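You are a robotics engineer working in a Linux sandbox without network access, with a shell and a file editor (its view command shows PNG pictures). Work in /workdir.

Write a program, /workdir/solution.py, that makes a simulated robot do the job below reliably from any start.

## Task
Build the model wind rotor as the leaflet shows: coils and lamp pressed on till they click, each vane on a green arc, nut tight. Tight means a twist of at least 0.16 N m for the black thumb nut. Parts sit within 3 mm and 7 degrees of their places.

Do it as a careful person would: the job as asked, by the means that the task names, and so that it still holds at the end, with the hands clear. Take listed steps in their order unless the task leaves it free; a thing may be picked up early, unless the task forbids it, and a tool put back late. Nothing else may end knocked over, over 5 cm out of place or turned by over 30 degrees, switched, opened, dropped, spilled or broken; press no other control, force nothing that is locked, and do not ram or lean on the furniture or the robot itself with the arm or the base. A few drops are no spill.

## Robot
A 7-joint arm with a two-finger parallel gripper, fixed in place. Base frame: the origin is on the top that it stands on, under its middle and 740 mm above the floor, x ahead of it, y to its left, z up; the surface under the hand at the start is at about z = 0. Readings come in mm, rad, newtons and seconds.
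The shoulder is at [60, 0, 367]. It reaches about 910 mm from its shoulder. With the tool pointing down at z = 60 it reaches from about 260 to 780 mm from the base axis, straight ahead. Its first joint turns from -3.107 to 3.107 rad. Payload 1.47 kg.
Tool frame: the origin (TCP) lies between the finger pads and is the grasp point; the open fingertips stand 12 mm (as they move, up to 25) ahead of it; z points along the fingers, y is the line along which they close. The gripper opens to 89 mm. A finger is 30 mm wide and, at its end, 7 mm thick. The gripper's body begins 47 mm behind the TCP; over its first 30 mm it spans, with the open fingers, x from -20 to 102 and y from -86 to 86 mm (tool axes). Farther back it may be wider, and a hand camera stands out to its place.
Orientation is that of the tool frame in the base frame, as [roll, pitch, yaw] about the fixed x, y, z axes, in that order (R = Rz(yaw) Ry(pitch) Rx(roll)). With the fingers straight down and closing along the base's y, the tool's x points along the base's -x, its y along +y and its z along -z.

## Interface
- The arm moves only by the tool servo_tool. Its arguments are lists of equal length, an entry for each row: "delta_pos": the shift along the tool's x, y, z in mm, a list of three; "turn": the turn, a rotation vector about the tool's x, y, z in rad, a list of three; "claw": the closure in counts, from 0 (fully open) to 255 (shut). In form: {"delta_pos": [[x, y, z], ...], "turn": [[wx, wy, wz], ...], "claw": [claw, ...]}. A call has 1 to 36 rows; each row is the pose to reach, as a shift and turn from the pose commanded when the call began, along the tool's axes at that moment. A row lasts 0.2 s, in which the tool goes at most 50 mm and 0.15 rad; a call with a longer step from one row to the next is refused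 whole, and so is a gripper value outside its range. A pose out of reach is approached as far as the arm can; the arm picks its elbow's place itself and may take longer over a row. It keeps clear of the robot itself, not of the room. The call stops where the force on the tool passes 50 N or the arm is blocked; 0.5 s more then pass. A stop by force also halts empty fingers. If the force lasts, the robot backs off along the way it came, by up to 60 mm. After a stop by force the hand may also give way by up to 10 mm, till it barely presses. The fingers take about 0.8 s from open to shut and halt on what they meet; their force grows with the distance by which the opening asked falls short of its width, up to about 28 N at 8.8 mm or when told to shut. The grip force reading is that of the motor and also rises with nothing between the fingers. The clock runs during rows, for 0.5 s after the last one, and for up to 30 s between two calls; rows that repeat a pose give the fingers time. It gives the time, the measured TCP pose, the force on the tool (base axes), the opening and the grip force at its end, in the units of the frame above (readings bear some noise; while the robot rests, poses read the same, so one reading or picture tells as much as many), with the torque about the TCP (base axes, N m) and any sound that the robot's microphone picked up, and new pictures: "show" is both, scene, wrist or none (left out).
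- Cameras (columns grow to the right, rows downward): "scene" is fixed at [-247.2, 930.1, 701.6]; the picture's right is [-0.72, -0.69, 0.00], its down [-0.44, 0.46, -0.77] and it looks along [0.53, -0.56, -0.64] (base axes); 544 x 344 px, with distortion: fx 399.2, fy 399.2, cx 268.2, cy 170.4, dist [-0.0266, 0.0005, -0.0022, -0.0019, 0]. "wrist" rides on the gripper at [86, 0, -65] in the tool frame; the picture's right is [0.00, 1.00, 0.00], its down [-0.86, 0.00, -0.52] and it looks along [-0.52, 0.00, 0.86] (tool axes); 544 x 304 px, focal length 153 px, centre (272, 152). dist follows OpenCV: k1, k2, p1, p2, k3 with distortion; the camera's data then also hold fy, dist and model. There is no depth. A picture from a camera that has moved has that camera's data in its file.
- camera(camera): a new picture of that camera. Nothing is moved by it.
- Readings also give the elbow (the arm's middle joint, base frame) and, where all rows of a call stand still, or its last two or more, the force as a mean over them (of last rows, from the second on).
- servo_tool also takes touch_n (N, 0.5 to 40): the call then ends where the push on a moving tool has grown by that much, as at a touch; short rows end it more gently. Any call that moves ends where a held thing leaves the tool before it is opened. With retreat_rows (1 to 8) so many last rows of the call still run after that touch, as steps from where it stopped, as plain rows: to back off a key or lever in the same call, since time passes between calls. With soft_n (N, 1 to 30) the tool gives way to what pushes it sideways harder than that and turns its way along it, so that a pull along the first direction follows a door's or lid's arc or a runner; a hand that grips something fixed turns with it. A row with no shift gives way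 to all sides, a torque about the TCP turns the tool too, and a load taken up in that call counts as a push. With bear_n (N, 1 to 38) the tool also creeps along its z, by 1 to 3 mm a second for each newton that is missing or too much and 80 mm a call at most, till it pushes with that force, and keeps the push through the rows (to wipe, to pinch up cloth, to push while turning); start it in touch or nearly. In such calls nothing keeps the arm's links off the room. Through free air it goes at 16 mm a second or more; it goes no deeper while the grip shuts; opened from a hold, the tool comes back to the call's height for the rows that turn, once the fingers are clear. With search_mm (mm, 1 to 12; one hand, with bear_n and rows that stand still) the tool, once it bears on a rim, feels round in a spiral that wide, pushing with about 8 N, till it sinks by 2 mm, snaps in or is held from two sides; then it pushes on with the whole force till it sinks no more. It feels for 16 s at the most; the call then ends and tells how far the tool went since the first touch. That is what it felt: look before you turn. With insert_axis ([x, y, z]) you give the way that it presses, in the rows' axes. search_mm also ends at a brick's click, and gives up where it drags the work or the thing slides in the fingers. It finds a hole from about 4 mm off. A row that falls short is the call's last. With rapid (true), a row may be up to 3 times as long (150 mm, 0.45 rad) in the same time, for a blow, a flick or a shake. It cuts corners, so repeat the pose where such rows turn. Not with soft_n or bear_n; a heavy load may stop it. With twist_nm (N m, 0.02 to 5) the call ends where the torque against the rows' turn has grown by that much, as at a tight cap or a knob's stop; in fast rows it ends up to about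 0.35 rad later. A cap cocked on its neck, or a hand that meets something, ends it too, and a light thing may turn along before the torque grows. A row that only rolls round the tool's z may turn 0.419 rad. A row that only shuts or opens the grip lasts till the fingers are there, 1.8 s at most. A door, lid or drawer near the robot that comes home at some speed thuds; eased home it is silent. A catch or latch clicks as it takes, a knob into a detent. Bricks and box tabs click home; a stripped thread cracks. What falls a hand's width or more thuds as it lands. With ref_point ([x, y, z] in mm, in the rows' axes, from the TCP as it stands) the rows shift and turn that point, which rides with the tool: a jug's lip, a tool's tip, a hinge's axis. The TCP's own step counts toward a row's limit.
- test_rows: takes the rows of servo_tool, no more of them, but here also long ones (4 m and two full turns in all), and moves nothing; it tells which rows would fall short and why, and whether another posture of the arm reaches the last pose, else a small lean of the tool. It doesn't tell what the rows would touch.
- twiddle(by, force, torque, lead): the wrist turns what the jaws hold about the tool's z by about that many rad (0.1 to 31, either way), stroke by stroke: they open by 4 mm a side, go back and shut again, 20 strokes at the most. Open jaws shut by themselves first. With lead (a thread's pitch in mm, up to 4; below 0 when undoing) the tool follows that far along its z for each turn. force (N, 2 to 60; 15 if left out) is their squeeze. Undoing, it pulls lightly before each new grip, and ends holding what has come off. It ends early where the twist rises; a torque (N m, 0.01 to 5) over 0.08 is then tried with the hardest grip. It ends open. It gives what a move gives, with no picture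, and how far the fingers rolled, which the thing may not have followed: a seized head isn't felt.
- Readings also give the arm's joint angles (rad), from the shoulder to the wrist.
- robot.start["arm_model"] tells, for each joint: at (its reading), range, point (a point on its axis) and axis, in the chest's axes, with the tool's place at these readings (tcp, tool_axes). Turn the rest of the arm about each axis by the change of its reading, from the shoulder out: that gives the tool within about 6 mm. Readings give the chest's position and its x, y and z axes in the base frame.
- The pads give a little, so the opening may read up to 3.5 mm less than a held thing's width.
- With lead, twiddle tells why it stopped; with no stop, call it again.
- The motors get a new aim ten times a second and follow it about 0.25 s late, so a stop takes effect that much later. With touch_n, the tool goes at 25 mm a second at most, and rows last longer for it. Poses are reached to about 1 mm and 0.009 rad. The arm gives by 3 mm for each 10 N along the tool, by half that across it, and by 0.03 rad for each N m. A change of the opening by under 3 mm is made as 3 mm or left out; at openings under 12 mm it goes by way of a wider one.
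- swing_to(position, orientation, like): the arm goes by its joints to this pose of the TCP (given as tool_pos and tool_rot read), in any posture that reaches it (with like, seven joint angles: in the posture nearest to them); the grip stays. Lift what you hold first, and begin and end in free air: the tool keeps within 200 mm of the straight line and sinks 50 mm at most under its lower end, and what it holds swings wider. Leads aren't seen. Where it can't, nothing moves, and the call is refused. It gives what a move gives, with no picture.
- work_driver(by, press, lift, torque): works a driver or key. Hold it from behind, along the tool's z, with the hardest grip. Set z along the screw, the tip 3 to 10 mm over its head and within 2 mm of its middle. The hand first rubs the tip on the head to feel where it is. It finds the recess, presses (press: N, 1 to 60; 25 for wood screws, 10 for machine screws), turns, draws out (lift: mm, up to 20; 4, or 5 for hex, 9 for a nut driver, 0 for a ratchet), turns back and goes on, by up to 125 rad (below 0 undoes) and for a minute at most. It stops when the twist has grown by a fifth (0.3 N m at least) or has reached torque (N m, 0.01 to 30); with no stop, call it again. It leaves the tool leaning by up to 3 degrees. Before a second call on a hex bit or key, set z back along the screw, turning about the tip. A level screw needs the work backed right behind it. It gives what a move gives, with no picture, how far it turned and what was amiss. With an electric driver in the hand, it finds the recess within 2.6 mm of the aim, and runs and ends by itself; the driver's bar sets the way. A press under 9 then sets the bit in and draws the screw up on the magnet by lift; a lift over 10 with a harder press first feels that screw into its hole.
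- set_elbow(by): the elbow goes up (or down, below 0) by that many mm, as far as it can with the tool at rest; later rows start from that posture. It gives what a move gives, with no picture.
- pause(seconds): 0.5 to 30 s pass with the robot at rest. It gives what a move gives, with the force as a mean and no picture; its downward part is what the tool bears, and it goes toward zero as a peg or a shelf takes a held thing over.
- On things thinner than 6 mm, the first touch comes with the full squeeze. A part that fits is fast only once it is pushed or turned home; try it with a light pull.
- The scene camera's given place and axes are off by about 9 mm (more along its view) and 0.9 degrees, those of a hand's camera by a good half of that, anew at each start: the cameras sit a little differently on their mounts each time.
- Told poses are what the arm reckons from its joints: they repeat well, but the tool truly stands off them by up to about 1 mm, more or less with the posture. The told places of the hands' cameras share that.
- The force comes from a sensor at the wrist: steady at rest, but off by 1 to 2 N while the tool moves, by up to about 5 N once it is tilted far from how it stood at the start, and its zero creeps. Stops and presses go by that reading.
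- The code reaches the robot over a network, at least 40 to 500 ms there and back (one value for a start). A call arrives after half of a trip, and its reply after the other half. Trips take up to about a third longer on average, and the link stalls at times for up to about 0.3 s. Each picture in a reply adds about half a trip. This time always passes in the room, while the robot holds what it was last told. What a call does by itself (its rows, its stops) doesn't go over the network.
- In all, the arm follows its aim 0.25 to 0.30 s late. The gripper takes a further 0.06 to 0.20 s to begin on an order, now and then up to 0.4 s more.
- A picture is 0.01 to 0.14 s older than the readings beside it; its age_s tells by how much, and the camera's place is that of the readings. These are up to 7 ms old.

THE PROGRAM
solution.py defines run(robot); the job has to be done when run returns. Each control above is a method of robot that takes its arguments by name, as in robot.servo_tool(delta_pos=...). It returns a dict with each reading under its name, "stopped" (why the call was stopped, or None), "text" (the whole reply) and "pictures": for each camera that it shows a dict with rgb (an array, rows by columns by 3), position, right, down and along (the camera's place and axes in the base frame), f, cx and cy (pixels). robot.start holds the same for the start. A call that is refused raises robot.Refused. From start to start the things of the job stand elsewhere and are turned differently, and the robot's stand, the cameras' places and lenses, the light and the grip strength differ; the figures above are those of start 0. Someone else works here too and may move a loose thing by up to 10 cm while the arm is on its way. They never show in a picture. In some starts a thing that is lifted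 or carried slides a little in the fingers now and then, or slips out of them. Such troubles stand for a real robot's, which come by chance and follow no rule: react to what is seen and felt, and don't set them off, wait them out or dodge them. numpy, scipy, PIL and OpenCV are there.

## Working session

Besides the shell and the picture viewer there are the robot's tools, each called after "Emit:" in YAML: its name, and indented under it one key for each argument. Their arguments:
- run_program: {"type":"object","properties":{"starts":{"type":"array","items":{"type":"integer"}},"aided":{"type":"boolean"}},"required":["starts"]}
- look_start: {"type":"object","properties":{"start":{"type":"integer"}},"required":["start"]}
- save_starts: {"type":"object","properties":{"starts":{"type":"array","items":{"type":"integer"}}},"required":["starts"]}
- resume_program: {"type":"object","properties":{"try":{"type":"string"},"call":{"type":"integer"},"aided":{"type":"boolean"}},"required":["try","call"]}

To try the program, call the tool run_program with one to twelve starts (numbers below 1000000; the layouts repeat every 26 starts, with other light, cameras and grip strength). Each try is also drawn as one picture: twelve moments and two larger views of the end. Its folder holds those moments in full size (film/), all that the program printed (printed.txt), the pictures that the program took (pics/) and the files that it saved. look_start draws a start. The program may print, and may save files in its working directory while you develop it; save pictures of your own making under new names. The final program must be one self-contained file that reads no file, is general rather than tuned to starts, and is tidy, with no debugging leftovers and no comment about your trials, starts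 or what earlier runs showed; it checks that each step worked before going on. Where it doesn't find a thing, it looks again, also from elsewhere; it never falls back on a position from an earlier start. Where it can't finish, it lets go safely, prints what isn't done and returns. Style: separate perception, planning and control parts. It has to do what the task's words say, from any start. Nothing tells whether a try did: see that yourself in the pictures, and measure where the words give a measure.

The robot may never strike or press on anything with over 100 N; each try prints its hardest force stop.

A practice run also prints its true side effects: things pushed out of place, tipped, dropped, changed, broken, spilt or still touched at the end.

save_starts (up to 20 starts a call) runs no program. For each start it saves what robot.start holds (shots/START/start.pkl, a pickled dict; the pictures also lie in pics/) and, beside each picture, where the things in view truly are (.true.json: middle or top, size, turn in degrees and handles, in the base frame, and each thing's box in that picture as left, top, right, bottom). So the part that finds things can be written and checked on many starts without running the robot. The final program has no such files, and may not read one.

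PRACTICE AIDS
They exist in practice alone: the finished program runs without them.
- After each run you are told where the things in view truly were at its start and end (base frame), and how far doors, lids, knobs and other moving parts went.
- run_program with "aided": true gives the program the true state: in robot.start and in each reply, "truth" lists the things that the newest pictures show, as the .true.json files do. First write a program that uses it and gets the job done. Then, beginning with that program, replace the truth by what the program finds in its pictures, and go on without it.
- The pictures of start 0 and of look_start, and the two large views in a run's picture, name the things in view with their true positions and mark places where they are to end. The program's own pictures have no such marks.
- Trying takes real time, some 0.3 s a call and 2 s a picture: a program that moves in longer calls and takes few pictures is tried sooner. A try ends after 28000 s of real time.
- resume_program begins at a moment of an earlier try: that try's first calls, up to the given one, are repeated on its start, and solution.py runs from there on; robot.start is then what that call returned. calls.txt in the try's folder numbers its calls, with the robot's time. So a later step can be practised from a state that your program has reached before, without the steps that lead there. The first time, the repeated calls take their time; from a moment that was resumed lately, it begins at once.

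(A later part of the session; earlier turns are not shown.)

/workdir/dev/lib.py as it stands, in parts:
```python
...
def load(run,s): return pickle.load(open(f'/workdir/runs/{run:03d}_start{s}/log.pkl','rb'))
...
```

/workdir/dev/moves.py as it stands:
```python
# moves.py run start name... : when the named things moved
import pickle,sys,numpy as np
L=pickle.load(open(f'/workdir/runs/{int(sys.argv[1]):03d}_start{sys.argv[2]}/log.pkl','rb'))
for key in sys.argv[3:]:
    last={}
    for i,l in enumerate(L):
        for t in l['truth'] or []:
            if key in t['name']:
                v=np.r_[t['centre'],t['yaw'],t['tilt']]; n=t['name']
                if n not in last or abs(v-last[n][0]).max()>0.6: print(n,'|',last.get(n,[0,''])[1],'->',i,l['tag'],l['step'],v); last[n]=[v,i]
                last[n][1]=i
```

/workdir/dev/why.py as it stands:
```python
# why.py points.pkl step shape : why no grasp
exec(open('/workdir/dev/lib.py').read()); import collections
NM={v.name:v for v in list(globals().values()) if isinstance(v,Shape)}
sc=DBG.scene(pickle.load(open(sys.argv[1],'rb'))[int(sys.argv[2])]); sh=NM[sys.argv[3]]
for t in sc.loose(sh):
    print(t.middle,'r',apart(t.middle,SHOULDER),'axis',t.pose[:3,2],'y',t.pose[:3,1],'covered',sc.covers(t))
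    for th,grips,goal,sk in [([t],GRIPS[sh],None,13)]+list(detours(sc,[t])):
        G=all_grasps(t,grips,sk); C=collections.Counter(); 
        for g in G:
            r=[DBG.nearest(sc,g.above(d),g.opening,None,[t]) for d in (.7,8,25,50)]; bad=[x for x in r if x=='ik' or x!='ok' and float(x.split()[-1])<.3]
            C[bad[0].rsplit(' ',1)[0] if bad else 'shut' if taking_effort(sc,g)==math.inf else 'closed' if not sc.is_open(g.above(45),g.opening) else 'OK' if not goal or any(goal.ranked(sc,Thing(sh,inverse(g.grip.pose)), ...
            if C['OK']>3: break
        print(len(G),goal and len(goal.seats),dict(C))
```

```bash
cd /workdir; export OMP_NUM_THREADS=1; python dev/moves.py 26 94 green white "rotor vane" | awk -F'->' '{split($2,a," "); if (a[1]>=112) print}' | cut -c1-150; echo; python dev/moves.py 26 86 green white "rotor vane" | awk -F'->' '{split($2,a," "); if (a[1]>=160) print}' | cut -c1-150 | head -20; echo;  python dev/moves.py 26 95 green white "rotor vane" | grep -E " 1[45] \[" | cut -c1-150
```

```text
green rotor plate | 120 -> 121 over 14 [256.  56. 203. -70.   0.]
green rotor plate | 121 -> 122 refresh 14 [ 329.  110.  175. -173.   26.]
green rotor plate | 122 -> 123 refresh 14 [347.  45. 175.  68.  26.]
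green rotor plate | 123 -> 124 over 14 [256.  57. 203.  26.   0.]
green rotor plate | 124 -> 125 refresh 14 [354.  67. 171.  98.  26.]
green rotor plate | 125 -> 126 refresh 14 [ 325.  114.  175. -172.   24.]
green rotor plate | 126 -> 127 refresh 14 [383. 282.  23. 112. 172.]
rotor vane | 111 -> 112 inspect 13 [ 297.   76.  100. -160.  180.]
rotor vane | 112 -> 112 inspect 13 [236.  98. 100. -71. 180.]
rotor vane | 112 -> 112 inspect 13 [275.  15. 100. -69.   0.]
rotor vane | 112 -> 112 inspect 13 [285. 405.  57.  93.   0.]
rotor vane | 112 -> 113 inspect 13 [ 297.   76.  100. -160.  180.]
rotor vane | 113 -> 113 inspect 13 [236.  98. 100. -71. 180.]
rotor vane | 113 -> 113 inspect 13 [275.  15. 100. -69.   0.]
rotor vane | 113 -> 113 inspect 13 [285. 405.  57.  93.   0.]
rotor vane | 113 -> 114 pre 13 [ 297.   76.  100. -160.  180.]
rotor vane | 114 -> 114 pre 13 [236.  98. 100. -71. 180.]
rotor vane | 114 -> 114 pre 13 [275.  15. 100. -69.   0.]
rotor vane | 114 -> 114 pre 13 [285. 405.  57.  93.   0.]
rotor vane | 114 -> 115 over 13 [ 297.   76.  100. -160.  180.]
rotor vane | 115 -> 115 over 13 [236.  98. 100. -71. 180.]
rotor vane | 115 -> 115 over 13 [275.  15. 100. -69.   0.]
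rotor vane | 115 -> 115 over 13 [ 214.   37.  114. -160.    1.]
rotor vane | 115 -> 116 review 13 [ 297.   76.  100. -160.  180.]
rotor vane | 116 -> 116 review 13 [236.  98. 100. -71. 180.]
rotor vane | 116 -> 116 review 13 [275.  15. 100. -70.   0.]
rotor vane | 116 -> 116 review 13 [ 213.   36.  100. -160.    0.]
rotor vane | 116 -> 117 review 13 [ 297.   76.  100. -160.  180.]
rotor vane | 117 -> 117 review 13 [236.  98. 100. -71. 180.]
rotor vane | 117 -> 117 review 13 [275.  15. 100. -70.   0.]
rotor vane | 117 -> 117 review 13 [ 213.   36.  100. -160.    0.]
rotor vane | 117 -> 118 inspect 14 [ 297.   76.  100. -160.  180.]
rotor vane | 118 -> 118 inspect 14 [236.  98. 100. -71. 180.]
rotor vane | 118 -> 118 inspect 14 [275.  15. 100. -70.   0.]
rotor vane | 118 -> 118 inspect 14 [ 213.   36.  100. -160.    0.]
rotor vane | 118 -> 119 inspect 14 [ 297.   76.  100. -160.  180.]
rotor vane | 119 -> 119 inspect 14 [236.  98. 100. -71. 180.]
rotor vane | 119 -> 119 inspect 14 [275.  15. 100. -70.   0.]
rotor vane | 119 -> 119 inspect 14 [ 213.   36.  100. -160.    0.]
rotor vane | 119 -> 120 pre 14 [ 297.   76.  100. -160.  180.]
rotor vane | 120 -> 120 pre 14 [236.  98. 100. -71. 180.]
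rotor vane | 120 -> 120 pre 14 [275.  15. 100. -70.   0.]
rotor vane | 120 -> 120 pre 14 [ 213.   36.  100. -160.    0.]
rotor vane | 120 -> 121 over 14 [ 297.   76.  100. -160.  180.]
rotor vane | 121 -> 121 over 14 [236.  98. 100. -71. 180.]
rotor vane | 121 -> 121 over 14 [275.  15. 100. -70.   0.]
rotor vane | 121 -> 121 over 14 [ 213.   36.  100. -160.    0.]
rotor vane | 121 -> 122 refresh 14 [ 297.   76.  100. -160.  180.]
rotor vane | 122 -> 122 refresh 14 [235.  98. 100. -71. 180.]
rotor vane | 122 -> 122 refresh 14 [276.  15. 100. -69.   0.]
rotor vane | 122 -> 122 refresh 14 [ 213.   36.  100. -160.    0.]
rotor vane | 122 -> 123 refresh 14 [ 297.   76.  100. -160.  180.]
rotor vane | 123 -> 123 refresh 14 [235.  98. 100. -71. 180.]
rotor vane | 123 -> 123 refresh 14 [276.  15. 100. -69.   0.]
rotor vane | 123 -> 123 refresh 14 [ 213.   36.  100. -160.    0.]
rotor vane | 123 -> 124 over 14 [ 297.   76.  100. -160.  180.]
rotor vane | 124 -> 124 over 14 [235.  98. 100. -71. 180.]
rotor vane | 124 -> 124 over 14 [276.  15. 100. -69.   0.]
rotor vane | 124 -> 124 over 14 [ 213.   36.  100. -160.    0.]
rotor vane | 124 -> 125 refresh 14 [ 297.   76.  100. -159.  180.]
rotor vane | 125 -> 125 refresh 14 [235.  98. 100. -69. 180.]
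rotor vane | 125 -> 125 refresh 14 [276.  15. 100. -69.   0.]
rotor vane | 125 -> 125 refresh 14 [ 214.   36.  100. -160.    0.]
rotor vane | 125 -> 126 refresh 14 [ 297.   76.  100. -159.  180.]
rotor vane | 126 -> 126 refresh 14 [235.  98. 100. -69. 180.]
rotor vane | 126 -> 126 refresh 14 [276.  15. 100. -69.   0.]
rotor vane | 126 -> 126 refresh 14 [ 214.   36.  100. -160.    0.]
rotor vane | 126 -> 127 refresh 14 [ 297.   76.  100. -160.  180.]
rotor vane | 127 -> 127 refresh 14 [235.  97. 100. -69. 180.]
rotor vane | 127 -> 127 refresh 14 [275.  15. 100. -69.   0.]
rotor vane | 127 -> 127 refresh 14 [ 214.   36.  100. -160.    0.]
rotor vane | 127 -> 128 refresh 14 [ 297.   76.  100. -160.  180.]
rotor vane | 128 -> 128 refresh 14 [235.  97. 100. -69. 180.]
rotor vane | 128 -> 128 refresh 14 [275.  15. 100. -69.   0.]
rotor vane | 128 -> 128 refresh 14 [ 214.   36.  100. -160.    0.]
rotor vane | 128 -> 129 again 14 [ 297.   76.  100. -160.  180.]
rotor vane | 129 -> 129 again 14 [235.  97. 100. -69. 180.]
rotor vane | 129 -> 129 again 14 [275.  15. 100. -69.   0.]
rotor vane | 129 -> 129 again 14 [ 214.   36.  100. -160.    0.]
rotor vane | 129 -> 130 again 14 [ 297.   76.  100. -160.  180.]
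rotor vane | 130 -> 130 again 14 [235.  97. 100. -69. 180.]
rotor vane | 130 -> 130 again 14 [275.  15. 100. -69.   0.]
rotor vane | 130 -> 130 again 14 [ 214.   36.  100. -160.    0.]
rotor vane | 130 -> 131 again 14 [ 297.   76.  100. -160.  180.]
rotor vane | 131 -> 131 again 14 [235.  97. 100. -69. 180.]
rotor vane | 131 -> 131 again 14 [275.  15. 100. -69.   0.]
rotor vane | 131 -> 131 again 14 [ 214.   36.  100. -160.    0.]
rotor vane | 131 -> 132 inspect 14 [ 297.   76.  100. -160.  180.]
rotor vane | 132 -> 132 inspect 14 [235.  97. 100. -69. 180.]
rotor vane | 132 -> 132 inspect 14 [275.  15. 100. -69.   0.]
rotor vane | 132 -> 132 inspect 14 [ 214.   36.  100. -160.    0.]
rotor vane | 132 -> 133 inspect 14 [ 297.   76.  100. -160.  180.]
rotor vane | 133 -> 133 inspect 14 [235.  97. 100. -69. 180.]
rotor vane | 133 -> 133 inspect 14 [275.  15. 100. -69.   0.]
rotor vane | 133 -> 133 inspect 14 [ 214.   36.  100. -160.    0.]
rotor vane | 133 -> 134 again 14 [ 297.   76.  100. -160.  180.]
rotor vane | 134 -> 134 again 14 [235.  97. 100. -69. 180.]
rotor vane | 134 -> 134 again 14 [275.  15. 100. -69.   0.]
rotor vane | 134 -> 134 again 14 [ 214.   36.  100. -160.    0.]
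rotor vane | 134 -> 135 again 14 [ 297.   76.  100. -160.  180.]
rotor vane | 135 -> 135 again 14 [235.  97. 100. -69. 180.]
rotor vane | 135 -> 135 again 14 [275.  15. 100. -69.   0.]
rotor vane | 135 -> 135 again 14 [ 214.   36.  100. -160.    0.]
rotor vane | 135 -> 136 again 14 [ 297.   76.  100. -160.  180.]
rotor vane | 136 -> 136 again 14 [235.  97. 100. -69. 180.]
rotor vane | 136 -> 136 again 14 [275.  15. 100. -69.   0.]
rotor vane | 136 -> 136 again 14 [ 214.   36.  100. -160.    0.]
rotor vane | 136 -> 137 again 14 [ 297.   76.  100. -160.  180.]
rotor vane | 137 -> 137 again 14 [235.  97. 100. -69. 180.]
rotor vane | 137 -> 137 again 14 [275.  15. 100. -69.   0.]
rotor vane | 137 -> 137 again 14 [ 214.   36.  100. -160.    0.]
rotor vane | 137 -> 138 again 14 [ 297.   76.  100. -160.  180.]
rotor vane | 138 -> 138 again 14 [235.  97. 100. -69. 180.]
rotor vane | 138 -> 138 again 14 [275.  15. 100. -69.   0.]
rotor vane | 138 -> 138 again 14 [ 214.   36.  100. -160.    0.]
rotor vane | 138 -> 139 again 14 [ 297.   76.  100. -160.  180.]
rotor vane | 139 -> 139 again 14 [235.  97. 100. -69. 180.]
rotor vane | 139 -> 139 again 14 [275.  15. 100. -69.   0.]
rotor vane | 139 -> 139 again 14 [ 214.   36.  100. -160.    0.]
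rotor vane | 139 -> 140 again 14 [ 297.   76.  100. -160.  180.]
rotor vane | 140 -> 140 again 14 [235.  97. 100. -69. 180.]
rotor vane | 140 -> 140 again 14 [275.  15. 100. -69.   0.]
rotor vane | 140 -> 140 again 14 [ 214.   36.  100. -160.    0.]
rotor vane | 140 -> 141 again 14 [ 297.   76.  100. -160.  180.]
rotor vane | 141 -> 141 again 14 [235.  97. 100. -69. 180.]
rotor vane | 141 -> 141 again 14 [275.  15. 100. -69.   0.]
rotor vane | 141 -> 141 again 14 [ 214.   36.  100. -160.    0.]
rotor vane | 141 -> 142 again 14 [ 297.   76.  100. -160.  180.]
rotor vane | 142 -> 142 again 14 [235.  97. 100. -69. 180.]
rotor vane | 142 -> 142 again 14 [275.  15. 100. -69.   0.]
rotor vane | 142 -> 142 again 14 [ 214.   36.  100. -160.    0.]
rotor vane | 142 -> 143 again 14 [ 297.   76.  100. -160.  180.]
rotor vane | 143 -> 143 again 14 [235.  97. 100. -69. 180.]
rotor vane | 143 -> 143 again 14 [275.  15. 100. -69.   0.]
rotor vane | 143 -> 143 again 14 [ 214.   36.  100. -160.    0.]
rotor vane | 143 -> 144 inspect 14 [ 297.   76.  100. -160.  180.]
rotor vane | 144 -> 144 inspect 14 [235.  97. 100. -69. 180.]
rotor vane | 144 -> 144 inspect 14 [275.  15. 100. -69.   0.]
rotor vane | 144 -> 144 inspect 14 [ 214.   36.  100. -160.    0.]
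rotor vane | 144 -> 145 inspect 14 [ 297.   76.  100. -160.  180.]
rotor vane | 145 -> 145 inspect 14 [235.  97. 100. -69. 180.]
rotor vane | 145 -> 145 inspect 14 [275.  15. 100. -69.   0.]
rotor vane | 145 -> 145 inspect 14 [ 214.   36.  100. -160.    0.]
rotor vane | 145 -> 146 again 14 [ 297.   76.  100. -160.  180.]
rotor vane | 146 -> 146 again 14 [235.  97. 100. -69. 180.]
rotor vane | 146 -> 146 again 14 [275.  15. 100. -69.   0.]
rotor vane | 146 -> 146 again 14 [ 214.   36.  100. -160.    0.]
rotor vane | 146 -> 147 again 14 [ 297.   76.  100. -160.  180.]
rotor vane | 147 -> 147 again 14 [235.  97. 100. -69. 180.]
rotor vane | 147 -> 147 again 14 [275.  15. 100. -69.   0.]
rotor vane | 147 -> 147 again 14 [ 214.   36.  100. -160.    0.]
rotor vane | 147 -> 148 again 14 [ 297.   76.  100. -160.  180.]
rotor vane | 148 -> 148 again 14 [235.  97. 100. -69. 180.]
rotor vane | 148 -> 148 again 14 [275.  15. 100. -69.   0.]
rotor vane | 148 -> 148 again 14 [ 214.   36.  100. -160.    0.]
rotor vane | 148 -> 149 again 14 [ 297.   76.  100. -160.  180.]
rotor vane | 149 -> 149 again 14 [235.  97. 100. -69. 180.]
rotor vane | 149 -> 149 again 14 [275.  15. 100. -69.   0.]
rotor vane | 149 -> 149 again 14 [ 214.   36.  100. -160.    0.]
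rotor vane | 149 -> 150 again 14 [ 297.   76.  100. -160.  180.]
rotor vane | 150 -> 150 again 14 [235.  97. 100. -69. 180.]
rotor vane | 150 -> 150 again 14 [275.  15. 100. -69.   0.]
rotor vane | 150 -> 150 again 14 [ 214.   36.  100. -160.    0.]
rotor vane | 150 -> 151 again 14 [ 297.   76.  100. -160.  180.]
rotor vane | 151 -> 151 again 14 [235.  97. 100. -69. 180.]
rotor vane | 151 -> 151 again 14 [275.  15. 100. -69.   0.]
rotor vane | 151 -> 151 again 14 [ 214.   36.  100. -160.    0.]
rotor vane | 151 -> 152 again 14 [ 297.   76.  100. -160.  180.]
rotor vane | 152 -> 152 again 14 [235.  97. 100. -69. 180.]
rotor vane | 152 -> 152 again 14 [275.  15. 100. -69.   0.]
rotor vane | 152 -> 152 again 14 [ 214.   36.  100. -160.    0.]
rotor vane | 152 -> 153 again 14 [ 297.   76.  100. -160.  180.]
rotor vane | 153 -> 153 again 14 [235.  97. 100. -69. 180.]
rotor vane | 153 -> 153 again 14 [275.  15. 100. -69.   0.]
rotor vane | 153 -> 153 again 14 [ 214.   36.  100. -160.    0.]
rotor vane | 153 -> 154 again 14 [ 297.   76.  100. -160.  180.]
rotor vane | 154 -> 154 again 14 [235.  97. 100. -69. 180.]
rotor vane | 154 -> 154 again 14 [275.  15. 100. -69.   0.]
rotor vane | 154 -> 154 again 14 [ 214.   36.  100. -160.    0.]
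rotor vane | 154 -> 155 inspect 14 [ 297.   76.  100. -160.  180.]
rotor vane | 155 -> 155 inspect 14 [235.  97. 100. -69. 180.]
rotor vane | 155 -> 155 inspect 14 [275.  15. 100. -69.   0.]
rotor vane | 155 -> 155 inspect 14 [ 214.   36.  100. -160.    0.]
rotor vane | 155 -> 156 inspect 14 [ 297.   76.  100. -160.  180.]
rotor vane | 156 -> 156 inspect 14 [235.  97. 100. -69. 180.]
rotor vane | 156 -> 156 inspect 14 [275.  15. 100. -69.   0.]
rotor vane | 156 -> 156 inspect 14 [ 214.   36.  100. -160.    0.]
rotor vane | 156 -> 157 again 14 [ 297.   76.  100. -160.  180.]
rotor vane | 157 -> 157 again 14 [235.  97. 100. -69. 180.]
rotor vane | 157 -> 157 again 14 [275.  15. 100. -69.   0.]
rotor vane | 157 -> 157 again 14 [ 214.   36.  100. -160.    0.]
rotor vane | 157 -> 158 again 14 [ 297.   76.  100. -160.  180.]
rotor vane | 158 -> 158 again 14 [235.  97. 100. -69. 180.]
rotor vane | 158 -> 158 again 14 [275.  15. 100. -69.   0.]
rotor vane | 158 -> 158 again 14 [ 214.   36.  100. -160.    0.]
rotor vane | 158 -> 159 again 14 [ 297.   76.  100. -160.  180.]
rotor vane | 159 -> 159 again 14 [235.  97. 100. -69. 180.]
rotor vane | 159 -> 159 again 14 [275.  15. 100. -69.   0.]
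rotor vane | 159 -> 159 again 14 [ 214.   36.  100. -160.    0.]
rotor vane | 159 -> 160 again 14 [ 297.   76.  100. -160.  180.]
rotor vane | 160 -> 160 again 14 [235.  97. 100. -69. 180.]
rotor vane | 160 -> 160 again 14 [275.  15. 100. -69.   0.]
rotor vane | 160 -> 160 again 14 [ 214.   36.  100. -160.    0.]
rotor vane | 160 -> 161 again 14 [ 297.   76.  100. -160.  180.]
rotor vane | 161 -> 161 again 14 [235.  97. 100. -69. 180.]
rotor vane | 161 -> 161 again 14 [275.  15. 100. -69.   0.]
rotor vane | 161 -> 161 again 14 [ 214.   36.  100. -160.    0.]
rotor vane | 161 -> 162 again 14 [ 297.   76.  100. -160.  180.]
rotor vane | 162 -> 162 again 14 [235.  97. 100. -69. 180.]
rotor vane | 162 -> 162 again 14 [275.  15. 100. -69.   0.]
rotor vane | 162 -> 162 again 14 [ 214.   36.  100. -160.    0.]
rotor vane | 162 -> 163 again 14 [ 297.   76.  100. -160.  180.]
rotor vane | 163 -> 163 again 14 [235.  97. 100. -69. 180.]
rotor vane | 163 -> 163 again 14 [275.  15. 100. -69.   0.]
rotor vane | 163 -> 163 again 14 [ 214.   36.  100. -160.    0.]
rotor vane | 163 -> 164 again 14 [ 297.   76.  100. -160.  180.]
rotor vane | 164 -> 164 again 14 [235.  97. 100. -69. 180.]
rotor vane | 164 -> 164 again 14 [275.  15. 100. -69.   0.]
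rotor vane | 164 -> 164 again 14 [ 214.   36.  100. -160.    0.]
rotor vane | 164 -> 165 again 14 [ 297.   76.  100. -160.  180.]
rotor vane | 165 -> 165 again 14 [235.  97. 100. -69. 180.]
rotor vane | 165 -> 165 again 14 [275.  15. 100. -69.   0.]
rotor vane | 165 -> 165 again 14 [ 214.   36.  100. -160.    0.]
rotor vane | 165 -> 166 again 14 [ 297.   76.  100. -160.  180.]
rotor vane | 166 -> 166 again 14 [235.  97. 100. -69. 180.]
rotor vane | 166 -> 166 again 14 [275.  15. 100. -69.   0.]
rotor vane | 166 -> 166 again 14 [ 214.   36.  100. -160.    0.]
rotor vane | 166 -> 167 again 14 [ 297.   76.  100. -160.  180.]
rotor vane | 167 -> 167 again 14 [235.  97. 100. -69. 180.]
rotor vane | 167 -> 167 again 14 [275.  15. 100. -69.   0.]
rotor vane | 167 -> 167 again 14 [ 214.   36.  100. -160.    0.]
rotor vane | 167 -> 168 again 14 [ 297.   76.  100. -160.  180.]
rotor vane | 168 -> 168 again 14 [235.  97. 100. -69. 180.]
rotor vane | 168 -> 168 again 14 [275.  15. 100. -69.   0.]
rotor vane | 168 -> 168 again 14 [ 214.   36.  100. -160.    0.]
rotor vane | 168 -> 169 again 14 [ 297.   76.  100. -160.  180.]
rotor vane | 169 -> 169 again 14 [235.  97. 100. -69. 180.]
rotor vane | 169 -> 169 again 14 [275.  15. 100. -69.   0.]
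< truncated lines 239-334 >
...3 -> 193 again 14 [275.  15. 100. -69.   0.]
rotor vane | 193 -> 193 again 14 [ 214.   36.  100. -160.    0.]
rotor vane | 193 -> 194 again 14 [ 297.   76.  100. -160.  180.]
rotor vane | 194 -> 194 again 14 [235.  97. 100. -69. 180.]
rotor vane | 194 -> 194 again 14 [275.  15. 100. -69.   0.]
rotor vane | 194 -> 194 again 14 [ 214.   36.  100. -160.    0.]
rotor vane | 194 -> 195 again 14 [ 297.   76.  100. -160.  180.]
rotor vane | 195 -> 195 again 14 [235.  97. 100. -69. 180.]
rotor vane | 195 -> 195 again 14 [275.  15. 100. -69.   0.]
rotor vane | 195 -> 195 again 14 [ 214.   36.  100. -160.    0.]
rotor vane | 195 -> 196 again 14 [ 297.   76.  100. -160.  180.]
rotor vane | 196 -> 196 again 14 [235.  97. 100. -69. 180.]
rotor vane | 196 -> 196 again 14 [275.  15. 100. -69.   0.]
rotor vane | 196 -> 196 again 14 [ 214.   36.  100. -160.    0.]
rotor vane | 196 -> 197 again 14 [ 297.   76.  100. -160.  180.]
rotor vane | 197 -> 197 again 14 [235.  97. 100. -69. 180.]
rotor vane | 197 -> 197 again 14 [275.  15. 100. -69.   0.]
rotor vane | 197 -> 197 again 14 [ 214.   36.  100. -160.    0.]
rotor vane | 197 -> 198 again 14 [ 297.   76.  100. -160.  180.]
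rotor vane | 198 -> 198 again 14 [235.  97. 100. -69. 180.]
rotor vane | 198 -> 198 again 14 [275.  15. 100. -69.   0.]
rotor vane | 198 -> 198 again 14 [ 214.   36.  100. -160.    0.]
rotor vane | 198 -> 199 again 14 [ 297.   76.  100. -160.  180.]
rotor vane | 199 -> 199 again 14 [235.  97. 100. -69. 180.]
rotor vane | 199 -> 199 again 14 [275.  15. 100. -69.   0.]
rotor vane | 199 -> 199 again 14 [ 214.   36.  100. -160.    0.]
rotor vane | 199 -> 200 again 14 [ 297.   76.  100. -160.  180.]
rotor vane | 200 -> 200 again 14 [235.  97. 100. -69. 180.]
rotor vane | 200 -> 200 again 14 [275.  15. 100. -69.   0.]
rotor vane | 200 -> 200 again 14 [ 214.   36.  100. -160.    0.]
rotor vane | 200 -> 201 again 14 [ 297.   76.  100. -160.  180.]
rotor vane | 201 -> 201 again 14 [235.  97. 100. -69. 180.]
rotor vane | 201 -> 201 again 14 [275.  15. 100. -69.   0.]
rotor vane | 201 -> 201 again 14 [ 214.   36.  100. -160.    0.]
rotor vane | 201 -> 202 again 14 [ 297.   76.  100. -160.  180.]
rotor vane | 202 -> 202 again 14 [235.  97. 100. -69. 180.]
rotor vane | 202 -> 202 again 14 [275.  15. 100. -69.   0.]
rotor vane | 202 -> 202 again 14 [ 214.   36.  100. -160.    0.]
rotor vane | 202 -> 203 again 14 [ 297.   76.  100. -160.  180.]
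rotor vane | 203 -> 203 again 14 [235.  97. 100. -69. 180.]
rotor vane | 203 -> 203 again 14 [275.  15. 100. -69.   0.]
rotor vane | 203 -> 203 again 14 [ 214.   36.  100. -160.    0.]
rotor vane | 203 -> 204 again 14 [ 297.   76.  100. -160.  180.]
rotor vane | 204 -> 204 again 14 [235.  97. 100. -69. 180.]
rotor vane | 204 -> 204 again 14 [275.  15. 100. -69.   0.]
rotor vane | 204 -> 204 again 14 [ 214.   36.  100. -160.    0.]
rotor vane | 204 -> 205 inspect 14 [ 297.   76.  100. -160.  180.]
rotor vane | 205 -> 205 inspect 14 [235.  97. 100. -69. 180.]
rotor vane | 205 -> 205 inspect 14 [275.  15. 100. -69.   0.]
rotor vane | 205 -> 205 inspect 14 [ 214.   36.  100. -160.    0.]
rotor vane | 205 -> 206 inspect 14 [ 297.   76.  100. -160.  180.]
rotor vane | 206 -> 206 inspect 14 [235.  97. 100. -69. 180.]
rotor vane | 206 -> 206 inspect 14 [275.  15. 100. -69.   0.]
rotor vane | 206 -> 206 inspect 14 [ 214.   36.  100. -160.    0.]
rotor vane | 206 -> 207 refresh 14 [ 297.   76.  100. -160.  180.]
rotor vane | 207 -> 207 refresh 14 [235.  97. 100. -69. 180.]
rotor vane | 207 -> 207 refresh 14 [275.  15. 100. -69.   0.]
rotor vane | 207 -> 207 refresh 14 [ 214.   36.  100. -160.    0.]
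rotor vane | 207 -> 208 refresh 14 [ 297.   76.  100. -160.  180.]
rotor vane | 208 -> 208 refresh 14 [235.  97. 100. -69. 180.]
rotor vane | 208 -> 208 refresh 14 [275.  15. 100. -69.   0.]
rotor vane | 208 -> 208 refresh 14 [ 214.   36.  100. -160.    0.]
rotor vane | 208 -> 209 again 14 [ 297.   76.  100. -160.  180.]
rotor vane | 209 -> 209 again 14 [235.  97. 100. -69. 180.]
rotor vane | 209 -> 209 again 14 [275.  15. 100. -69.   0.]
rotor vane | 209 -> 209 again 14 [ 214.   36.  100. -160.    0.]
rotor vane | 209 -> 210 again 14 [ 297.   76.  100. -160.  180.]
rotor vane | 210 -> 210 again 14 [235.  97. 100. -69. 180.]
rotor vane | 210 -> 210 again 14 [275.  15. 100. -69.   0.]
rotor vane | 210 -> 210 again 14 [ 214.   36.  100. -160.    0.]
rotor vane | 210 -> 211 again 14 [ 297.   76.  100. -160.  180.]
rotor vane | 211 -> 211 again 14 [235.  97. 100. -69. 180.]
rotor vane | 211 -> 211 again 14 [275.  15. 100. -69.   0.]
rotor vane | 211 -> 211 again 14 [ 214.   36.  100. -160.    0.]
rotor vane | 211 -> 212 again 14 [ 297.   76.  100. -160.  180.]
rotor vane | 212 -> 212 again 14 [235.  97. 100. -69. 180.]
rotor vane | 212 -> 212 again 14 [275.  15. 100. -69.   0.]
rotor vane | 212 -> 212 again 14 [ 214.   36.  100. -160.    0.]
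rotor vane | 212 -> 213 again 14 [ 297.   76.  100. -160.  180.]
rotor vane | 213 -> 213 again 14 [235.  97. 100. -69. 180.]
rotor vane | 213 -> 213 again 14 [275.  15. 100. -69.   0.]
rotor vane | 213 -> 213 again 14 [ 214.   36.  100. -160.    0.]
rotor vane | 213 -> 214 again 14 [ 297.   76.  100. -160.  180.]
rotor vane | 214 -> 214 again 14 [235.  97. 100. -69. 180.]
rotor vane | 214 -> 214 again 14 [275.  15. 100. -69.   0.]
rotor vane | 214 -> 214 again 14 [ 214.   36.  100. -160.    0.]
rotor vane | 214 -> 215 again 14 [ 297.   76.  100. -160.  180.]
rotor vane | 215 -> 215 again 14 [235.  97. 100. -69. 180.]
rotor vane | 215 -> 215 again 14 [275.  15. 100. -69.   0.]
rotor vane | 215 -> 215 again 14 [ 214.   36.  100. -160.    0.]
rotor vane | 215 -> 216 again 14 [ 297.   76.  100. -160.  180.]
rotor vane | 216 -> 216 again 14 [235.  97. 100. -69. 180.]
rotor vane | 216 -> 216 again 14 [275.  15. 100. -69.   0.]
rotor vane | 216 -> 216 again 14 [ 214.   36.  100. -160.    0.]
rotor vane | 216 -> 217 again 14 [ 297.   76.  100. -160.  180.]
rotor vane | 217 -> 217 again 14 [235.  97. 100. -69. 180.]
rotor vane | 217 -> 217 again 14 [275.  15. 100. -69.   0.]
rotor vane | 217 -> 217 again 14 [ 214.   36.  100. -160.    0.]
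rotor vane | 217 -> 218 again 14 [ 297.   76.  100. -160.  180.]
rotor vane | 218 -> 218 again 14 [235.  97. 100. -69. 180.]
rotor vane | 218 -> 218 again 14 [275.  15. 100. -69.   0.]
rotor vane | 218 -> 218 again 14 [ 214.   36.  100. -160.    0.]
rotor vane | 218 -> 219 again 14 [ 297.   76.  100. -160.  180.]
rotor vane | 219 -> 219 again 14 [235.  97. 100. -69. 180.]
rotor vane | 219 -> 219 again 14 [275.  15. 100. -69.   0.]
rotor vane | 219 -> 219 again 14 [ 214.   36.  100. -160.    0.]
rotor vane | 219 -> 220 again 14 [ 297.   76.  100. -160.  180.]
rotor vane | 220 -> 220 again 14 [235.  97. 100. -69. 180.]
rotor vane | 220 -> 220 again 14 [275.  15. 100. -69.   0.]
rotor vane | 220 -> 220 again 14 [ 214.   36.  100. -160.    0.]
rotor vane | 220 -> 221 again 14 [ 297.   76.  100. -160.  180.]
rotor vane | 221 -> 221 again 14 [235.  97. 100. -69. 180.]
rotor vane | 221 -> 221 again 14 [275.  15. 100. -69.   0.]
rotor vane | 221 -> 221 again 14 [ 214.   36.  100. -160.    0.]
rotor vane | 221 -> 222 inspect 14 [ 297.   76.  100. -160.  180.]
rotor vane | 222 -> 222 inspect 14 [235.  97. 100. -69. 180.]
rotor vane | 222 -> 222 inspect 14 [275.  15. 100. -69.   0.]
rotor vane | 222 -> 222 inspect 14 [ 214.   36.  100. -160.    0.]
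rotor vane | 222 -> 223 inspect 14 [ 297.   76.  100. -160.  180.]
rotor vane | 223 -> 223 inspect 14 [235.  97. 100. -69. 180.]
rotor vane | 223 -> 223 inspect 14 [275.  15. 100. -69.   0.]
rotor vane | 223 -> 223 inspect 14 [ 214.   36.  100. -160.    0.]
rotor vane | 223 -> 224 again 14 [ 297.   76.  100. -160.  180.]
rotor vane | 224 -> 224 again 14 [235.  97. 100. -69. 180.]
rotor vane | 224 -> 224 again 14 [275.  15. 100. -69.   0.]
rotor vane | 224 -> 224 again 14 [ 214.   36.  100. -160.    0.]
rotor vane | 224 -> 225 again 14 [ 297.   76.  100. -160.  180.]
rotor vane | 225 -> 225 again 14 [235.  97. 100. -69. 180.]
rotor vane | 225 -> 225 again 14 [275.  15. 100. -69.   0.]
rotor vane | 225 -> 225 again 14 [ 214.   36.  100. -160.    0.]
rotor vane | 225 -> 226 again 14 [ 297.   76.  100. -160.  180.]
rotor vane | 226 -> 226 again 14 [235.  97. 100. -69. 180.]
rotor vane | 226 -> 226 again 14 [275.  15. 100. -69.   0.]
rotor vane | 226 -> 226 again 14 [ 214.   36.  100. -160.    0.]
rotor vane | 226 -> 227 again 14 [ 297.   76.  100. -160.  180.]
rotor vane | 227 -> 227 again 14 [235.  97. 100. -69. 180.]
rotor vane | 227 -> 227 again 14 [275.  15. 100. -69.   0.]
rotor vane | 227 -> 227 again 14 [ 214.   36.  100. -160.    0.]
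rotor vane | 227 -> 228 again 14 [ 297.   76.  100. -160.  180.]
rotor vane | 228 -> 228 again 14 [235.  97. 100. -69. 180.]
rotor vane | 228 -> 228 again 14 [275.  15. 100. -69.   0.]
rotor vane | 228 -> 228 again 14 [ 214.   36.  100. -160.    0.]
rotor vane | 228 -> 229 again 14 [ 297.   76.  100. -160.  180.]
rotor vane | 229 -> 229 again 14 [235.  97. 100. -69. 180.]
rotor vane | 229 -> 229 again 14 [275.  15. 100. -69.   0.]
rotor vane | 229 -> 229 again 14 [ 214.   36.  100. -160.    0.]
rotor vane | 229 -> 230 again 14 [ 297.   76.  100. -160.  180.]
rotor vane | 230 -> 230 again 14 [235.  97. 100. -69. 180.]
rotor vane | 230 -> 230 again 14 [275.  15. 100. -69.   0.]
rotor vane | 230 -> 230 again 14 [ 214.   36.  100. -160.    0.]
rotor vane | 230 -> 231 again 14 [ 297.   76.  100. -160.  180.]
rotor vane | 231 -> 231 again 14 [235.  97. 100. -69. 180.]
rotor vane | 231 -> 231 again 14 [275.  15. 100. -69.   0.]
rotor vane | 231 -> 231 again 14 [ 214.   36.  100. -160.    0.]
rotor vane | 231 -> 232 again 14 [ 297.   76.  100. -160.  180.]
rotor vane | 232 -> 232 again 14 [235.  97. 100. -69. 180.]
rotor vane | 232 -> 232 again 14 [275.  15. 100. -69.   0.]
rotor vane | 232 -> 232 again 14 [ 214.   36.  100. -160.    0.]

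green rotor plate | 164 -> 165 refresh 14 [ 127. -397.   27. -175.    7.]
white rotor plate | 159 -> 160 review 13 [ 261. -326.   60. -158.    0.]
white rotor plate | 269 -> 270 refresh 14 [ 260. -326.   60. -171.    0.]
rotor vane | 159 -> 160 review 13 [ 302. -304.  100. -157.  180.]
rotor vane | 160 -> 160 review 13 [ 283. -366.  100.  -66.    0.]
rotor vane | 160 -> 160 review 13 [ 220. -347.  100. -159.    0.]
rotor vane | 160 -> 160 review 13 [ 239. -285.  100.  -67.  180.]
rotor vane | 160 -> 161 review 13 [ 302. -304.  100. -157.  180.]
rotor vane | 161 -> 161 review 13 [ 283. -366.  100.  -66.    0.]
rotor vane | 161 -> 161 review 13 [ 220. -347.  100. -159.    0.]
rotor vane | 161 -> 161 review 13 [ 239. -285.  100.  -67.  180.]
rotor vane | 161 -> 162 inspect 14 [ 302. -304.  100. -157.  180.]
rotor vane | 162 -> 162 inspect 14 [ 283. -366.  100.  -66.    0.]
rotor vane | 162 -> 162 inspect 14 [ 220. -347.  100. -159.    0.]
rotor vane | 162 -> 162 inspect 14 [ 239. -285.  100.  -67.  180.]
rotor vane | 162 -> 163 inspect 14 [ 302. -304.  100. -157.  180.]
rotor vane | 163 -> 163 inspect 14 [ 283. -366.  100.  -66.    0.]
rotor vane | 163 -> 163 inspect 14 [ 220. -347.  100. -159.    0.]
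rotor vane | 163 -> 163 inspect 14 [ 239. -285.  100.  -67.  180.]
rotor vane | 163 -> 164 pre 14 [ 302. -304.  100. -157.  180.]

green rotor plate | 198 -> 199 over 14 [367.  80. 204. -71.   0.]
green rotor plate | 199 -> 200 refresh 14 [441. 134. 173. 165.  27.]
green rotor plate | 200 -> 201 over 14 [367.  78. 201.  16.   2.]
green rotor plate | 201 -> 202 review 14 [367.  80. 151.  16.   0.]
rotor vane | 195 -> 196 inspect 14 [409.  97. 100.  16.   0.]
rotor vane | 196 -> 196 inspect 14 [383.  37. 100. 106. 180.]
rotor vane | 196 -> 196 inspect 14 [ 324.   63.  100. -164.    0.]
rotor vane | 196 -> 196 inspect 14 [349. 122. 100. -73. 180.]
rotor vane | 196 -> 197 inspect 14 [409.  97. 100.  16.   0.]
rotor vane | 197 -> 197 inspect 14 [383.  37. 100. 106. 180.]
rotor vane | 197 -> 197 inspect 14 [ 324.   63.  100. -164.    0.]
rotor vane | 197 -> 197 inspect 14 [349. 122. 100. -73. 180.]
rotor vane | 197 -> 198 pre 14 [409.  97. 100.  16.   0.]
rotor vane | 198 -> 198 pre 14 [383.  37. 100. 106. 180.]
rotor vane | 198 -> 198 pre 14 [ 324.   63.  100. -164.    0.]
rotor vane | 198 -> 198 pre 14 [349. 122. 100. -73. 180.]
rotor vane | 198 -> 199 over 14 [409.  97. 100.  16.   0.]
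rotor vane | 199 -> 199 over 14 [383.  37. 100. 106. 180.]
rotor vane | 199 -> 199 over 14 [ 324.   63.  100. -164.    0.]
rotor vane | 199 -> 199 over 14 [349. 122. 100. -73. 180.]
rotor vane | 199 -> 200 refresh 14 [410.  97. 100.  17.   0.]
rotor vane | 200 -> 200 refresh 14 [384.  37. 100. 105. 180.]
rotor vane | 200 -> 200 refresh 14 [ 324.   63.  100. -164.    0.]
rotor vane | 200 -> 200 refresh 14 [349. 123. 100. -73. 180.]
rotor vane | 200 -> 201 over 14 [410.  97. 100.  17.   0.]
rotor vane | 201 -> 201 over 14 [384.  37. 100. 105. 180.]
rotor vane | 201 -> 201 over 14 [ 324.   63.  100. -164.    0.]
rotor vane | 201 -> 201 over 14 [349. 123. 100. -73. 180.]
rotor vane | 201 -> 202 review 14 [410.  97. 100.  16.   0.]
rotor vane | 202 -> 202 review 14 [384.  37. 100. 105. 180.]
rotor vane | 202 -> 202 review 14 [ 324.   63.  100. -164.    0.]
rotor vane | 202 -> 202 review 14 [349. 123. 100. -73. 180.]
rotor vane | 202 -> 203 review 14 [410.  97. 100.  16.   0.]
rotor vane | 203 -> 203 review 14 [384.  37. 100. 105. 180.]
rotor vane | 203 -> 203 review 14 [ 324.   63.  100. -164.    0.]
rotor vane | 203 -> 203 review 14 [349. 123. 100. -73. 180.]
rotor vane | 203 -> 204 inspect 15 [410.  97. 100.  16.   0.]
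rotor vane | 204 -> 204 inspect 15 [384.  37. 100. 105. 180.]
rotor vane | 204 -> 204 inspect 15 [ 324.   63.  100. -164.    0.]
rotor vane | 204 -> 204 inspect 15 [349. 123. 100. -73. 180.]
rotor vane | 204 -> 205 inspect 15 [410.  97. 100.  16.   0.]
rotor vane | 205 -> 205 inspect 15 [384.  37. 100. 105. 180.]
rotor vane | 205 -> 205 inspect 15 [ 324.   63.  100. -164.    0.]
rotor vane | 205 -> 205 inspect 15 [349. 123. 100. -73. 180.]
rotor vane | 205 -> 206 pre 15 [410.  97. 100.  16.   0.]
rotor vane | 206 -> 206 pre 15 [384.  37. 100. 105. 180.]
rotor vane | 206 -> 206 pre 15 [ 324.   63.  100. -164.    0.]
rotor vane | 206 -> 206 pre 15 [349. 123. 100. -73. 180.]
rotor vane | 206 -> 207 over 15 [410.  97. 100.  16.   0.]
rotor vane | 207 -> 207 over 15 [384.  37. 100. 105. 180.]
rotor vane | 207 -> 207 over 15 [ 324.   63.  100. -164.    0.]
rotor vane | 207 -> 207 over 15 [349. 123. 100. -73. 180.]
rotor vane | 207 -> 208 review 15 [410.  97. 100.  16.   0.]
rotor vane | 208 -> 208 review 15 [384.  37. 100. 105. 180.]
rotor vane | 208 -> 208 review 15 [ 324.   63.  100. -164.    0.]
rotor vane | 208 -> 208 review 15 [350. 123. 100. -73. 180.]
rotor vane | 208 -> 209 review 15 [410.  97. 100.  16.   0.]
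rotor vane | 209 -> 209 review 15 [384.  37. 100. 105. 180.]
rotor vane | 209 -> 209 review 15 [ 324.   63.  100. -164.    0.]
rotor vane | 209 -> 209 review 15 [350. 123. 100. -73. 180.]
```

```bash
cd /workdir; export OMP_NUM_THREADS=1; cat > dev/moves.py <<'E'
# moves.py run start first_index name... : when the named things moved (capped output)
import pickle,sys,numpy as np
L=pickle.load(open(f'/workdir/runs/{int(sys.argv[1]):03d}_start{sys.argv[2]}/log.pkl','rb')); out=[]
for key in sys.argv[4:]:
    seen=[]
    for i,l in enumerate(L):
        for t in l['truth'] or []:
            if key in t['name']:
                v=np.r_[t['centre'],t['yaw'],t['tilt']]
                if not any(abs(v-s).max()<2.5 for s in seen):
                    seen.append(v)
                    if i>=int(sys.argv[3]): out.append(f"{t['name']} #{i} t{l['time']:.0f} {l['tag']} {l['step']} {v.astype(int)}")
print('\n'.join(out[:25]))
E
python dev/moves.py 26 86 162 "rotor vane"; 
for d in runs/02[0-6]_start*; do awk -v d=${d##*/} '$3=="=====" {step=$4" "$5} $3=="gripped"{g=$1; w=$4} /SETBACK a part slipped/{printf "%s %s w%s dt%.0f; ", d, step, w, $1-g}' $d/say.txt 2>/dev/null; done | fold -w 200; echo; python dev/why.py runs/026_start101/points.pkl 17 vane; grep -c UNWIND runs/026*/say.txt
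```

```text
rotor vane #165 t1479 refresh 14 [ 199 -169   10   13   90]
rotor vane #165 t1479 refresh 14 [ 283 -367  100  -68    0]
rotor vane #260 t2064 over 14 [485 -70  25 -45  90]
rotor vane #261 t2078 inspect 14 [485 -69  10 -45  90]
rotor vane #264 t2110 over 14 [ 536 -336   73   -5    0]
rotor vane #265 t2128 seated 14 [ 537 -336   57   -1    0]
rotor vane #269 t2162 over 14 [ 304 -306  115   20    1]
rotor vane #270 t2248 refresh 14 [ 286 -277  169  -49   15]
rotor vane #270 t2248 refresh 14 [ 272 -371  100  -81    0]
rotor vane #270 t2248 refresh 14 [ 216 -338  100 -171    0]
rotor vane #270 t2248 refresh 14 [ 249 -281  100  -81  180]
rotor vane #271 t2251 refresh 14 [ 333 -280  169 -139   15]
rotor vane #272 t2267 over 14 [ 305 -314  114   12    4]
020_start15 11 vane w42.3 dt4; 020_start19 4 coil w25.5 dt4; 020_start19 6 bearing w21.2 dt2; 020_start21 12 vane w45.2 dt2; 020_start21 11 vane w19.5 dt674; 021_start41 2 coil w25.2 dt4; 021_start41 
2 coil w26.0 dt4; 021_start60 4 coil w25.8 dt6; 021_start60 12 vane w38.4 dt19; 023_start78 13 vane w42.8 dt7; 023_start78 14 green w28.1 dt4; 023_start80 8 white w30.8 dt2; 023_start84 14 green w28.1
 dt1; 025_start103 1 lamp w16.8 dt28; 025_start87 5 coil w23.9 dt4; 025_start87 11 vane w42.4 dt12; 025_start90 1 lamp w20.8 dt27; 026_start101 9 spacer w17.6 dt2; 026_start101 13 vane w43.7 dt2; 026_
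start102 8 white w30.8 dt3; 026_start102 10 vane w43.6 dt43; 026_start102 10 vane w43.6 dt2; 026_start102 13 vane w19.6 dt3; 026_start86 14 green w28.0 dt5; 026_start94 14 green w26.7 dt181; 026_start
95 5 coil w26.1 dt2; 
[207.6  229.87  11.07] r 273.1732651173283 axis [1.   0.04 0.01] y [-0.01  0.06  1.  ] covered False
0 None {}
360 8 {'h-table': 149, 'ik': 92, 'h-vane b': 30, "h-robot'": 89}
2970 76 {'h-vane b': 247, 'h-table': 1588, 'ik': 468, 'h-vane': 9, "h-robot'": 653, 'h-base': 5}
runs/026_start100/say.txt:0
runs/026_start101/say.txt:0
runs/026_start102/say.txt:0
runs/026_start104/say.txt:0
runs/026_start86/say.txt:0
runs/026_start94/say.txt:0
runs/026_start95/say.txt:0
runs/026_start99/say.txt:0
```

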